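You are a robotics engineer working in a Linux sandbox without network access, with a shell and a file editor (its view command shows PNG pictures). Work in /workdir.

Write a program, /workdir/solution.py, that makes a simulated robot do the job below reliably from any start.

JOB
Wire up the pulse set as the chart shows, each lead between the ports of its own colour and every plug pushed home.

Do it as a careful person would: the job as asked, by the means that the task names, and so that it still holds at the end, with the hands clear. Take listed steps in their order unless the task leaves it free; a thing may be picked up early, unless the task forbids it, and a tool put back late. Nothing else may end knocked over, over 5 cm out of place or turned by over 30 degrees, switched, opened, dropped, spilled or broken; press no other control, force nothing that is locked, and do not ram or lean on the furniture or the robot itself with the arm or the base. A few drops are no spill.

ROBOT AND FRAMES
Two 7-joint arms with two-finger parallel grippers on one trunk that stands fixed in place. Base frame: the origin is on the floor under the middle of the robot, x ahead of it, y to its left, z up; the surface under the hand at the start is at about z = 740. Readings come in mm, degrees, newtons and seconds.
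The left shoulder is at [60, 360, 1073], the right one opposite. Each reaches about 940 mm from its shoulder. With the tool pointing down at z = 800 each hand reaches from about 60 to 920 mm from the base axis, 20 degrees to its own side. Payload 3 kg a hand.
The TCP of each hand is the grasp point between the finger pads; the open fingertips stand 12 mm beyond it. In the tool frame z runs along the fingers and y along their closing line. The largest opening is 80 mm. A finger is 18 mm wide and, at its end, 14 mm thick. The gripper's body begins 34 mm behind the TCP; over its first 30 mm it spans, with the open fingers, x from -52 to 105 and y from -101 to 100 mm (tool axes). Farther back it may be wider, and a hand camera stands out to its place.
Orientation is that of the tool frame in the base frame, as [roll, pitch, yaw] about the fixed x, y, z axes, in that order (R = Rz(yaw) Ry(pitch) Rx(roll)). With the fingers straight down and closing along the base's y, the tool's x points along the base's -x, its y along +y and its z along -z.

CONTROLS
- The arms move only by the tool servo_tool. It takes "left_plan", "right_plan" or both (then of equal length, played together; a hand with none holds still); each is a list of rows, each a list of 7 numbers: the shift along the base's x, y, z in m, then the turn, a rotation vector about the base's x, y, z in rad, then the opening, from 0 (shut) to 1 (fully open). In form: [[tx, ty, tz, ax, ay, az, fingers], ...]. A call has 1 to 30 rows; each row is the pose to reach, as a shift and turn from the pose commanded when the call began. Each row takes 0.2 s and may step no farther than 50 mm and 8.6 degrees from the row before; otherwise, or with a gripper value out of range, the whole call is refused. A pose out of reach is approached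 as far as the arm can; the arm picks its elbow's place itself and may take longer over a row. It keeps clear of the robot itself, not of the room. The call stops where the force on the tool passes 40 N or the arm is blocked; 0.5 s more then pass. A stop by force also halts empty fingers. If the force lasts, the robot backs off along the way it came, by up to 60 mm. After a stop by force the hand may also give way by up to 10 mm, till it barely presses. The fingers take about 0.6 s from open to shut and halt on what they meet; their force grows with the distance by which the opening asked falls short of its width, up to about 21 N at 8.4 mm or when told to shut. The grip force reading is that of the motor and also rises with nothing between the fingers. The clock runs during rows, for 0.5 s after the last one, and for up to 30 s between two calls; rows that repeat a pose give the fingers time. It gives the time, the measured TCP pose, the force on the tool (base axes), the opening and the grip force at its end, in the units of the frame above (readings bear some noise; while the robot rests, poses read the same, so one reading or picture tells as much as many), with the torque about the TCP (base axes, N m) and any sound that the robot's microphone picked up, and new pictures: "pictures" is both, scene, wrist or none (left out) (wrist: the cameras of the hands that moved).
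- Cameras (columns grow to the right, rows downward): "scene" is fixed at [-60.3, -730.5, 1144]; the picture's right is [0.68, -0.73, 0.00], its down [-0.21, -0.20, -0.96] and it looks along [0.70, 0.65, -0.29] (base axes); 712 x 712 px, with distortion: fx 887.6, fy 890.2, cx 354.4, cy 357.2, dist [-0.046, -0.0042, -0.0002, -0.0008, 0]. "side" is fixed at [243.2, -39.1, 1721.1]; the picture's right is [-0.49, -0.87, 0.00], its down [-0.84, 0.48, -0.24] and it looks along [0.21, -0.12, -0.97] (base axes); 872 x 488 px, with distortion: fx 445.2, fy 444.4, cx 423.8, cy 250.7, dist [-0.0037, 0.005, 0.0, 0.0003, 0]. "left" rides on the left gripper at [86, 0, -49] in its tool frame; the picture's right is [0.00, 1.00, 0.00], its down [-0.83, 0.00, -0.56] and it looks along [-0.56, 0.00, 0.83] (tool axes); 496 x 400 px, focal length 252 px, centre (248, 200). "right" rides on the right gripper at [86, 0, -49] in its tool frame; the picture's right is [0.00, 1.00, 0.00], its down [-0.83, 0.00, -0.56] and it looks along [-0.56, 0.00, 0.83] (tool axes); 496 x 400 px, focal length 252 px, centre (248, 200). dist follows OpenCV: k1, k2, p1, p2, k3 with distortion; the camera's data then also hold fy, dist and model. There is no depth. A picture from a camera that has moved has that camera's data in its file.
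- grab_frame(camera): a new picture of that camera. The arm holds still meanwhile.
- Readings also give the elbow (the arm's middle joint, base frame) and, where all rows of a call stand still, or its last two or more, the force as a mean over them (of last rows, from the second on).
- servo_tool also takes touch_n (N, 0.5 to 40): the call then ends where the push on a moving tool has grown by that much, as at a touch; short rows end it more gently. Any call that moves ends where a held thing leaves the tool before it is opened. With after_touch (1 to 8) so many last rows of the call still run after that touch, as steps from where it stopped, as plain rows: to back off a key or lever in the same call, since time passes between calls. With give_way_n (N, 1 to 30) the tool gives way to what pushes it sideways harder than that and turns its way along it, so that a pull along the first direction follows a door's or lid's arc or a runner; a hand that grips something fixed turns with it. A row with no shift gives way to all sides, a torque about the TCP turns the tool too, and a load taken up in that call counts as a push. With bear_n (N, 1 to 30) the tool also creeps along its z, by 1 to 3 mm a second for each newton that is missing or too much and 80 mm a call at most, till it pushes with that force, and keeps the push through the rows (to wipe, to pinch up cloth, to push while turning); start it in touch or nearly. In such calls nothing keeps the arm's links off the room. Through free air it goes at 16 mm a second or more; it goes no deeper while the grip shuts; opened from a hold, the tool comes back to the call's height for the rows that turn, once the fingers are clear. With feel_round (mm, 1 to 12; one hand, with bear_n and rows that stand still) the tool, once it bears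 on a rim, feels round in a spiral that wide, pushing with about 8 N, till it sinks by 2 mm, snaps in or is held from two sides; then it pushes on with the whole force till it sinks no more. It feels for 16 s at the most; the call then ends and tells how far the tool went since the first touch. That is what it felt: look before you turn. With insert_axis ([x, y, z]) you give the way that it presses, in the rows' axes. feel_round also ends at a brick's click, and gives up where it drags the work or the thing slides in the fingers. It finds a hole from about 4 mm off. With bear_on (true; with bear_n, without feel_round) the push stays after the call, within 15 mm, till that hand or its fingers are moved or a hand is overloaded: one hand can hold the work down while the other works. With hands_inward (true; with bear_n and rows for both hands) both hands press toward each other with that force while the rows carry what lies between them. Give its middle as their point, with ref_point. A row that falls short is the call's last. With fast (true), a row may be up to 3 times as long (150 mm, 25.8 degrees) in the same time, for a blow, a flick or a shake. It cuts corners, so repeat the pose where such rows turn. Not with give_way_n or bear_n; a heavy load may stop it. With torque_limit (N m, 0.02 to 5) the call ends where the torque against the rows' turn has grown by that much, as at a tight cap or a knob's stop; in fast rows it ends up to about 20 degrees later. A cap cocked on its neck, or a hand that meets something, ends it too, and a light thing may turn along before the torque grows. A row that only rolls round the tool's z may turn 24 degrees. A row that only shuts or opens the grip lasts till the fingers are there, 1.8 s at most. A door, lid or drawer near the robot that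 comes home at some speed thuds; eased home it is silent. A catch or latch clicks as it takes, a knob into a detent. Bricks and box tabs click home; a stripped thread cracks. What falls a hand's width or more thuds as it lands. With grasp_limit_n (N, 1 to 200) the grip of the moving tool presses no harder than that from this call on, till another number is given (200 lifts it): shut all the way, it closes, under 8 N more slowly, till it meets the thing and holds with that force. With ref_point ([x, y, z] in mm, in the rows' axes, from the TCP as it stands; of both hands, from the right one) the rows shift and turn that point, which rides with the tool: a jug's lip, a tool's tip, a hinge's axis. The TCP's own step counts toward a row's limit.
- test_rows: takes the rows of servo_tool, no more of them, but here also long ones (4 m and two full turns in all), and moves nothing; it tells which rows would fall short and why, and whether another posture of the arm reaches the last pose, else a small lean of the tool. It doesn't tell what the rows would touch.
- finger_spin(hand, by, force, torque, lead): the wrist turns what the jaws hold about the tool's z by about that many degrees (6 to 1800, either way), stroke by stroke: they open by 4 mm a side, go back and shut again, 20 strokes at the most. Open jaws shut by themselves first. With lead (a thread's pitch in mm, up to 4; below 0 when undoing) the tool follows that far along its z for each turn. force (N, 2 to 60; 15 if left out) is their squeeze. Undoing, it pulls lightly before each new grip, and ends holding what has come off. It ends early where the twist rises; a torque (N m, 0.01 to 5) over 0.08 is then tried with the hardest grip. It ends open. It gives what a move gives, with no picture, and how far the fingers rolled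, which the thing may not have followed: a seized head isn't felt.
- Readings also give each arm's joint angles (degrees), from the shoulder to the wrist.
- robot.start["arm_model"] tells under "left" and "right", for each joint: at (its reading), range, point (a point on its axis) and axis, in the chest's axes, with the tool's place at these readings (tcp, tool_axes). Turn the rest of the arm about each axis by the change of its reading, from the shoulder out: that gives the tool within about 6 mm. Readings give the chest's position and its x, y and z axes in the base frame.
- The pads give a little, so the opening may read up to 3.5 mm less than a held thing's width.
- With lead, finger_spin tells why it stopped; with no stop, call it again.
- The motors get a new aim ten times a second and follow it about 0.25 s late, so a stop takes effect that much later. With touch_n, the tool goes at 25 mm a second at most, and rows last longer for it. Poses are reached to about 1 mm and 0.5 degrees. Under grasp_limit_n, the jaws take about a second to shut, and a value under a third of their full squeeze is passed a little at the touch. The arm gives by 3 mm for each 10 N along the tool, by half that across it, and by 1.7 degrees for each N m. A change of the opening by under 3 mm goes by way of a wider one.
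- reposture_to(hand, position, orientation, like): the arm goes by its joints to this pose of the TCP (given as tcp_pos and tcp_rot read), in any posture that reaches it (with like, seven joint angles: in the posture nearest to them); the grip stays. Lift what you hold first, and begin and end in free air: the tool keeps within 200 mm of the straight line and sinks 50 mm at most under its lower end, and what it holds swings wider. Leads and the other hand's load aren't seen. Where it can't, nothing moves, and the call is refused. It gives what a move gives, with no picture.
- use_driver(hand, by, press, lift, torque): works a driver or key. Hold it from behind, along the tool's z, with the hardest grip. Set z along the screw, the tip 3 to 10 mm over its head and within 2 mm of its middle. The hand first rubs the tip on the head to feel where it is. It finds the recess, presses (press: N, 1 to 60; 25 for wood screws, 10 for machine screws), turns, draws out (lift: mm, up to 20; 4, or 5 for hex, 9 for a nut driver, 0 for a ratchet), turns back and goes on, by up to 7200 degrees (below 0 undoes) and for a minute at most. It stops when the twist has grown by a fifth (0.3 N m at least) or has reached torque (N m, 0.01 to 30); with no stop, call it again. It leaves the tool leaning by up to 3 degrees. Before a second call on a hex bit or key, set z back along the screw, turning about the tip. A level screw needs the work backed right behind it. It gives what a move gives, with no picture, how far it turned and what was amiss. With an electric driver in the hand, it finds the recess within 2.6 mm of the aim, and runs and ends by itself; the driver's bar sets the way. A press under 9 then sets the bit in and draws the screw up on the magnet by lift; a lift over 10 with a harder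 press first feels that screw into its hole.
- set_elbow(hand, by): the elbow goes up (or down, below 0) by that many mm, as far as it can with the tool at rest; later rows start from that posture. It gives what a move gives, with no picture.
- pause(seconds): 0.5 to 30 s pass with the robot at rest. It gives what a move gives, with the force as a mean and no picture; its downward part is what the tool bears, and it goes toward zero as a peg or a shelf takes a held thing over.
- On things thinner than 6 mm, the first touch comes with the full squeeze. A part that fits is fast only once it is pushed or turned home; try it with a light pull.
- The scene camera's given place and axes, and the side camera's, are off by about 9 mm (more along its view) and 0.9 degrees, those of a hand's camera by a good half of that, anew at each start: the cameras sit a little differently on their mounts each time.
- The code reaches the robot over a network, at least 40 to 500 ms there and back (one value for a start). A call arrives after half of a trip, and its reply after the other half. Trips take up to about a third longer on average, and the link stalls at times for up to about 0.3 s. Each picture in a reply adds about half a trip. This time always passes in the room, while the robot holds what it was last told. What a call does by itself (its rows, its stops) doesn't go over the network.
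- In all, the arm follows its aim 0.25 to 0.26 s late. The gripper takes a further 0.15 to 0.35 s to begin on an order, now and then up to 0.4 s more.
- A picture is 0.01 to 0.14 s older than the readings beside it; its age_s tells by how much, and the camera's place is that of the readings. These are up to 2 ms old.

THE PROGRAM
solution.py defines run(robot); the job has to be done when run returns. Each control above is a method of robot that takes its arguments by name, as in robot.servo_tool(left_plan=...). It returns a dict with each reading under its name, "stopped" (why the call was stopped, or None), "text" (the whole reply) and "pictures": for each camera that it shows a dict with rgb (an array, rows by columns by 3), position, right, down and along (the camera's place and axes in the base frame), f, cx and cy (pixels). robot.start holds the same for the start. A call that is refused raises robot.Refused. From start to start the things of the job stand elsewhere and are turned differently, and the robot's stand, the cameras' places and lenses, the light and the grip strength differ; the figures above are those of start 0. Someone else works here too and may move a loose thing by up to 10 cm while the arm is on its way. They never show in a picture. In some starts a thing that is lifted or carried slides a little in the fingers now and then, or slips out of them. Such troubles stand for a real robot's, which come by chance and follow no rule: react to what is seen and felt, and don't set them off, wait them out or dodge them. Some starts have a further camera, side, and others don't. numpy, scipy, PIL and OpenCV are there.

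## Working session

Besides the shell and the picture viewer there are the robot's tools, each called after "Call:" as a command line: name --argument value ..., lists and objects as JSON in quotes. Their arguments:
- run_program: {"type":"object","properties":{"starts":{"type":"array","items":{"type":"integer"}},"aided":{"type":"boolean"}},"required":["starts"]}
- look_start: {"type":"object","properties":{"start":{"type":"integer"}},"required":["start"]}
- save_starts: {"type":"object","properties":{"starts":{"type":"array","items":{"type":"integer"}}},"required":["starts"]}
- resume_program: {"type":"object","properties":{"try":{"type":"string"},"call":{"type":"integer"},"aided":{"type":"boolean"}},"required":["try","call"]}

Start 0 reads:
time_s: 0.0
left_tcp_pos: [529.4, 132.9, 1038.8]
left_tcp_rot: [180.0, 0.0, 180.0]
left_wrist_force: [-0.6, -0.1, 0.7]
left_moment: [0.0, 0.02, 0.0]
left_opening: 80.0
left_gripper_force: 0.1
left_joint angles: [20.4, -2.4, 5.4, 126.4, 0.3, 56.0, 25.7]
left_elbow: [123.8, 330.1, 1391.9]
right_tcp_pos: [565.0, -375.7, 1041.3]
right_tcp_rot: [180.0, 0.0, 180.0]
right_wrist_force: [0.6, -0.4, 0.1]
right_moment: [0.01, 0.01, 0.03]
right_opening: 79.9
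right_gripper_force: 0.0
right_joint angles: [-2.6, -5.3, 0.8, 129.4, 0.1, 55.9, -1.9]
right_elbow: [113.2, -360.4, 1393.9]
chest position: [0.1, -0.1, 1072.9]
chest axes: [[1.0, 0.0004, 0.0], [-0.0004, 1.0, 0.0], [0.0, 0.0, 1.0]]
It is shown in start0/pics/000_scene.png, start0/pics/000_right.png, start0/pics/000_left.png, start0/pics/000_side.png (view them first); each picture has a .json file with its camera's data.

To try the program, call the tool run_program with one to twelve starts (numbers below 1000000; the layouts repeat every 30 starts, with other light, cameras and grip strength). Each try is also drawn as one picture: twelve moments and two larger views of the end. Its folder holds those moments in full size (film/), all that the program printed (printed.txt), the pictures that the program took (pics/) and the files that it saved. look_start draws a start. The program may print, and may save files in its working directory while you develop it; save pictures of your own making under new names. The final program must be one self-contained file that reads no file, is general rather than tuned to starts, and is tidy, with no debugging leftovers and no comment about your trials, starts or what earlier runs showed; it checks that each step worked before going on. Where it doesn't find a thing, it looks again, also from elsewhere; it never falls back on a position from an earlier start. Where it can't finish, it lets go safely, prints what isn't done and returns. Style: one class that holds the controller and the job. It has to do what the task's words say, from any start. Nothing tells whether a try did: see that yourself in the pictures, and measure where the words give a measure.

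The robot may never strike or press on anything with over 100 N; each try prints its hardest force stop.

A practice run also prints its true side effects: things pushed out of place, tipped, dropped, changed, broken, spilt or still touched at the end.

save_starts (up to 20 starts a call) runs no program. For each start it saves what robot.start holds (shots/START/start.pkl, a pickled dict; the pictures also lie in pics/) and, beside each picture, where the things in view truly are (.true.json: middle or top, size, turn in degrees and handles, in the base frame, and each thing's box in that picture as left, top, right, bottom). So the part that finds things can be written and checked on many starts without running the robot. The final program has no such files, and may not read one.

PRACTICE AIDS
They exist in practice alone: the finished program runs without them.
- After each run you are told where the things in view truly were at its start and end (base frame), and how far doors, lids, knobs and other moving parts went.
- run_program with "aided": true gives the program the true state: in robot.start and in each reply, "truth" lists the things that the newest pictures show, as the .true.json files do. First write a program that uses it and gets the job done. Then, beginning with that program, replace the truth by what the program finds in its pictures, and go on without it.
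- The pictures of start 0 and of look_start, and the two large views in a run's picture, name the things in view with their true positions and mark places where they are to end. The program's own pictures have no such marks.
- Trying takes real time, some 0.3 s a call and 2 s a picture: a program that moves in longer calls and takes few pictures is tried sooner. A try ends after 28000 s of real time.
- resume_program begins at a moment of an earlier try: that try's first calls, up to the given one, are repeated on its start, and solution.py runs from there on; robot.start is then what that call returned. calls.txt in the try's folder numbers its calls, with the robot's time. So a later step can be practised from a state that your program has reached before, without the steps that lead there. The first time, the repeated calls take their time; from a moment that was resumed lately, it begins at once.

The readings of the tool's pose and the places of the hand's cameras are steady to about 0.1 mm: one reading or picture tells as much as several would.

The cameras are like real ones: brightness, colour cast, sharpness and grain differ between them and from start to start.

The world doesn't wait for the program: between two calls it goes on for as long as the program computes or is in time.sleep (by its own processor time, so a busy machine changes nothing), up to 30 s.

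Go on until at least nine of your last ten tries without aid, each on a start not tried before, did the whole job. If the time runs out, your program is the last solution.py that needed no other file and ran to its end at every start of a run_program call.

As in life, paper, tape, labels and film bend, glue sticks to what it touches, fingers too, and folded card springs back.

```bash
cd /workdir; ls -laR . | head -50; cat start0/pics/*.json; nproc; free -g
```

```text
.:
total 16
drwxr-xr-x  4 agent agent 4096 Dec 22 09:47 .
drwxr-xr-x 22 root  root  4096 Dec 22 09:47 ..
drwxr-xr-x  2 agent agent 4096 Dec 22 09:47 pics
drwxr-xr-x  3 agent agent 4096 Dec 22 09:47 start0

./pics:
total 8
drwxr-xr-x 2 agent agent 4096 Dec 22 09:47 .
drwxr-xr-x 4 agent agent 4096 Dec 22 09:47 ..

./start0:
total 12
drwxr-xr-x 3 agent agent 4096 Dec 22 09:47 .
drwxr-xr-x 4 agent agent 4096 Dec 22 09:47 ..
drwxr-xr-x 2 agent agent 4096 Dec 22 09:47 pics

./start0/pics:
total 1712
drwxr-xr-x 2 agent agent   4096 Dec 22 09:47 .
drwxr-xr-x 3 agent agent   4096 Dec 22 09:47 ..
-rw-r--r-- 1 agent agent    193 Jan  1  1970 000_left.json
-rw-r--r-- 1 agent agent 258401 Jan  1  1970 000_left.png
-rw-r--r-- 1 agent agent    192 Jan  1  1970 000_right.json
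-rw-r--r-- 1 agent agent 236559 Jan  1  1970 000_right.png
-rw-r--r-- 1 agent agent    277 Jan  1  1970 000_scene.json
-rw-r--r-- 1 agent agent 647633 Jan  1  1970 000_scene.png
-rw-r--r-- 1 agent agent    270 Jan  1  1970 000_side.json
-rw-r--r-- 1 agent agent 574013 Jan  1  1970 000_side.png
{"position": [443.3, 133.2, 1088.8], "right": [-0.0013, 1.0, 0.0006], "down": [0.8269, 0.0008, 0.5624], "along": [0.5624, 0.0012, -0.8269], "f": 251.8, "cx": 248.0, "cy": 200.0, "age_s": 0.045}{"position": [479.2, -375.7, 1090.3], "right": [-0.0018, 1.0, 0.0011], "down": [0.827, 0.0009, 0.5621], "along": [0.5621, 0.0019, -0.827], "f": 251.8, "cx": 248.0, "cy": 200.0, "age_s": 0.036}{"position": [-60.3, -730.5, 1144.0], "right": [0.6827, -0.7307, 0.0], "down": [-0.2135, -0.1995, -0.9564], "along": [0.6988, 0.6529, -0.2922], "f": 887.6, "cx": 354.4, "cy": 357.2, "fy": 890.2, "dist": [-0.046, -0.0042, -0.0002, -0.0008, 0], "model": "radial", "age_s": 0.053}{"position": [243.2, -39.1, 1721.1], "right": [-0.4944, -0.8692, 0.0], "down": [-0.8444, 0.4803, -0.2374], "along": [0.2063, -0.1174, -0.9714], "f": 445.2, "cx": 423.8, "cy": 250.7, "fy": 444.4, "dist": [-0.0037, 0.005, 0.0, 0.0003, 0], "model": "radial", "age_s": 0.04}2
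               total        used        free      shared  buff/cache   available
Mem:               3           0           3           0           0           3
Swap:              0           0           0
```

View /workdir/start0/pics/000_scene.png

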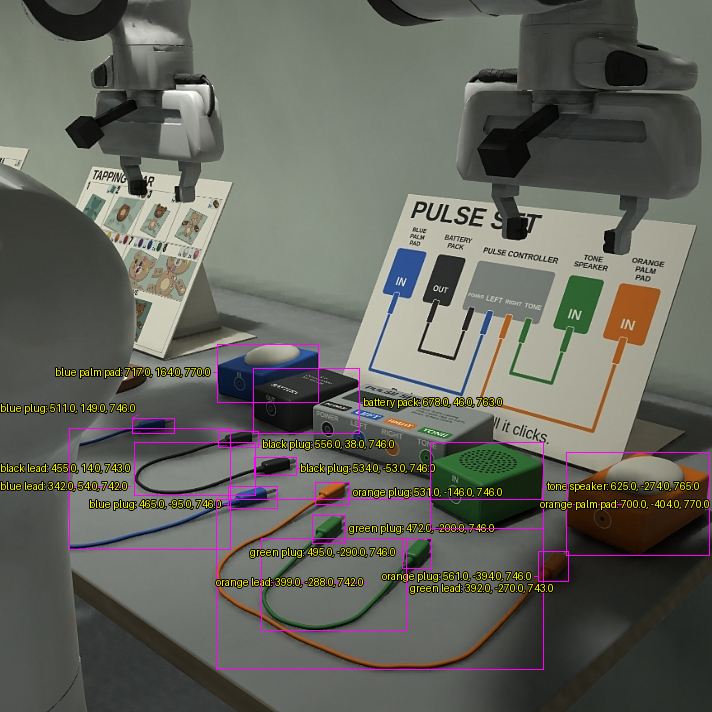

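View /workdir/start0/pics/000_right.png

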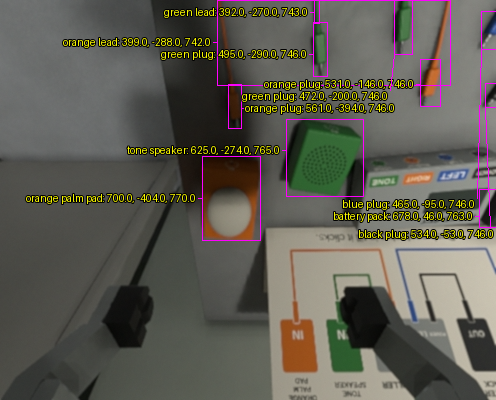

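View /workdir/start0/pics/000_left.png

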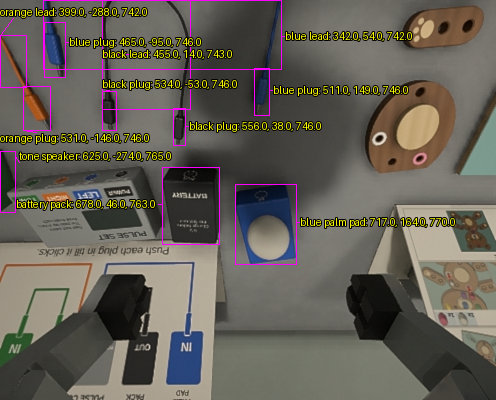

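View /workdir/start0/pics/000_side.png

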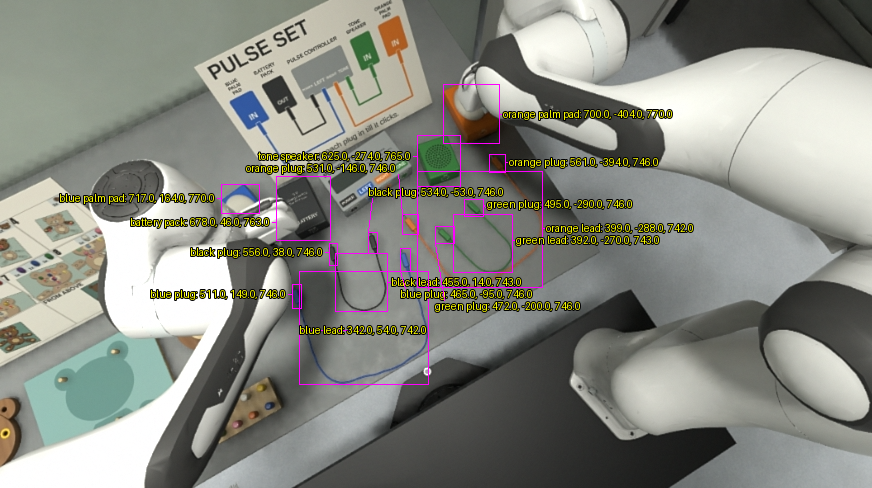

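Call:
save_starts --starts '[0,1,2,3,4,5,6,7,8,9,10,11,12,13,14,15,16,17,18,19]'

```text
shots/0: start.pkl, pics/000_scene.true.json, pics/000_right.true.json, pics/000_left.true.json, pics/000_side.true.json
shots/1: start.pkl, pics/000_scene.true.json, pics/000_right.true.json, pics/000_left.true.json, pics/000_side.true.json
shots/2: start.pkl, pics/000_scene.true.json, pics/000_right.true.json, pics/000_left.true.json, pics/000_side.true.json
shots/3: start.pkl, pics/000_scene.true.json, pics/000_right.true.json, pics/000_left.true.json, pics/000_side.true.json
shots/4: start.pkl, pics/000_scene.true.json, pics/000_right.true.json, pics/000_left.true.json, pics/000_side.true.json
shots/5: start.pkl, pics/000_scene.true.json, pics/000_right.true.json, pics/000_left.true.json, pics/000_side.true.json
shots/6: start.pkl, pics/000_scene.true.json, pics/000_right.true.json, pics/000_left.true.json, pics/000_side.true.json
shots/7: start.pkl, pics/000_scene.true.json, pics/000_right.true.json, pics/000_left.true.json, pics/000_side.true.json
shots/8: start.pkl, pics/000_scene.true.json, pics/000_right.true.json, pics/000_left.true.json, pics/000_side.true.json
shots/9: start.pkl, pics/000_scene.true.json, pics/000_right.true.json, pics/000_left.true.json, pics/000_side.true.json
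shots/10: start.pkl, pics/000_scene.true.json, pics/000_right.true.json, pics/000_left.true.json, pics/000_side.true.json
shots/11: start.pkl, pics/000_scene.true.json, pics/000_right.true.json, pics/000_left.true.json, pics/000_side.true.json
shots/12: start.pkl, pics/000_scene.true.json, pics/000_right.true.json, pics/000_left.true.json, pics/000_side.true.json
shots/13: start.pkl, pics/000_scene.true.json, pics/000_right.true.json, pics/000_left.true.json, pics/000_side.true.json
shots/14: start.pkl, pics/000_scene.true.json, pics/000_right.true.json, pics/000_left.true.json, pics/000_side.true.json
shots/15: start.pkl, pics/000_scene.true.json, pics/000_right.true.json, pics/000_left.true.json, pics/000_side.true.json
shots/16: start.pkl, pics/000_scene.true.json, pics/000_right.true.json, pics/000_left.true.json, pics/000_side.true.json
shots/17: start.pkl, pics/000_scene.true.json, pics/000_right.true.json, pics/000_left.true.json, pics/000_side.true.json
shots/18: start.pkl, pics/000_scene.true.json, pics/000_right.true.json, pics/000_left.true.json, pics/000_side.true.json
shots/19: start.pkl, pics/000_scene.true.json, pics/000_right.true.json, pics/000_left.true.json, pics/000_side.true.json
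```

```bash
cd /workdir; ls -R shots | head -40; cat shots/0/pics/*scene*.true.json
```

```text
shots:
0
1
10
11
12
13
14
15
16
17
18
19
2
3
4
5
6
7
8
9

shots/0:
pics
start.pkl

shots/0/pics:
000_left.json
000_left.png
000_left.true.json
000_right.json
000_right.png
000_right.true.json
000_scene.json
000_scene.png
000_scene.true.json
000_side.json
000_side.png
000_side.true.json

{"time_s": 0.0, "things": [{"name": "black lead", "centre": [455.0, 14.0, 743.0], "corners": [[410.0, -8.0, 742.0], [511.0, -47.0, 746.0], [533.0, 43.0, 746.0], [428.0, 55.0, 742.0]], "top_z": 747.0, "box": [134, 442, 255, 495]}, {"name": "black plug", "centre": [534.0, -53.0, 746.0], "size": [13.0, 13.0, 52.0], "yaw": -103.0, "tilt": 90, "foot_top_z": [740.0, 753.0], "box": [254, 457, 296, 475]}, {"name": "black plug", "centre": [556.0, 38.0, 746.0], "size": [13.0, 13.0, 52.0], "yaw": -103.0, "tilt": 90, "foot_top_z": [740.0, 753.0], "box": [218, 431, 258, 447]}, {"name": "blue lead", "centre": [342.0, 54.0, 742.0], "corners": [[281.0, -43.0, 742.0], [440.0, -90.0, 746.0], [486.0, 154.0, 746.0], [317.0, 165.0, 742.0]], "top_z": 747.0, "box": [69, 428, 230, 549]}, {"name": "blue plug", "centre": [465.0, -95.0, 746.0], "size": [13.0, 13.0, 56.0], "yaw": -101.0, "tilt": 90, "foot_top_z": [740.0, 753.0], "box": [228, 486, 277, 508]}, {"name": "blue plug", "centre": [511.0, 149.0, 746.0], "size": [13.0, 13.0, 56.0], "yaw": -101.0, "tilt": 90, "foot_top_z": [740.0, 753.0], "box": [132, 418, 174, 433]}, {"name": "orange lead", "centre": [399.0, -288.0, 742.0], "corners": [[348.0, -184.0, 742.0], [375.0, -399.0, 742.0], [535.0, -397.0, 746.0], [505.0, -150.0, 746.0]], "top_z": 747.0, "box": [216, 499, 543, 669]}, {"name": "orange plug", "centre": [531.0, -146.0, 746.0], "size": [13.0, 13.0, 56.0], "yaw":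 -83.0, "tilt": 90, "foot_top_z": [740.0, 753.0], "box": [315, 482, 349, 504]}, {"name": "orange plug", "centre": [561.0, -394.0, 746.0], "size": [13.0, 13.0, 56.0], "yaw": -83.0, "tilt": 90, "foot_top_z": [740.0, 753.0], "box": [538, 551, 568, 581]}, {"name": "green lead", "centre": [392.0, -270.0, 743.0], "corners": [[349.0, -245.0, 742.0], [358.0, -309.0, 742.0], [470.0, -297.0, 746.0], [447.0, -207.0, 746.0]], "top_z": 747.0, "box": [261, 538, 406, 630]}, {"name": "green plug", "centre": [472.0, -200.0, 746.0], "size": [13.0, 13.0, 56.0], "yaw": -75.0, "tilt": 90, "foot_top_z": [740.0, 753.0], "box": [312, 515, 345, 543]}, {"name": "green plug", "centre": [495.0, -290.0, 746.0], "size": [13.0, 13.0, 56.0], "yaw": -75.0, "tilt": 90, "foot_top_z": [740.0, 753.0], "box": [402, 538, 431, 568]}, {"name": "tone speaker", "centre": [625.0, -274.0, 765.0], "size": [74.0, 90.0, 50.0], "yaw": -100.0, "tilt": 0, "foot_top_z": [740.0, 790.0], "box": [430, 442, 543, 528]}, {"name": "orange palm pad", "centre": [700.0, -404.0, 770.0], "size": [82.0, 130.0, 60.0], "yaw": -94.0, "tilt": 0, "foot_top_z": [740.0, 800.0], "box": [566, 452, 709, 555]}, {"name": "battery pack", "centre": [678.0, 46.0, 763.0], "size": [74.0, 120.0, 46.0], "yaw": -92.0, "tilt": 0, "foot_top_z": [740.0, 786.0], "box": [253, 368, 359, 433]}, {"name": "blue palm pad", "centre": [717.0, 164.0, 770.0], "size": [82.0, 130.0, 60.0], "yaw": -80.0, "tilt": 0, "foot_top_z": [740.0, 800.0], "box": [217, 344, 318, 402]}]}
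```

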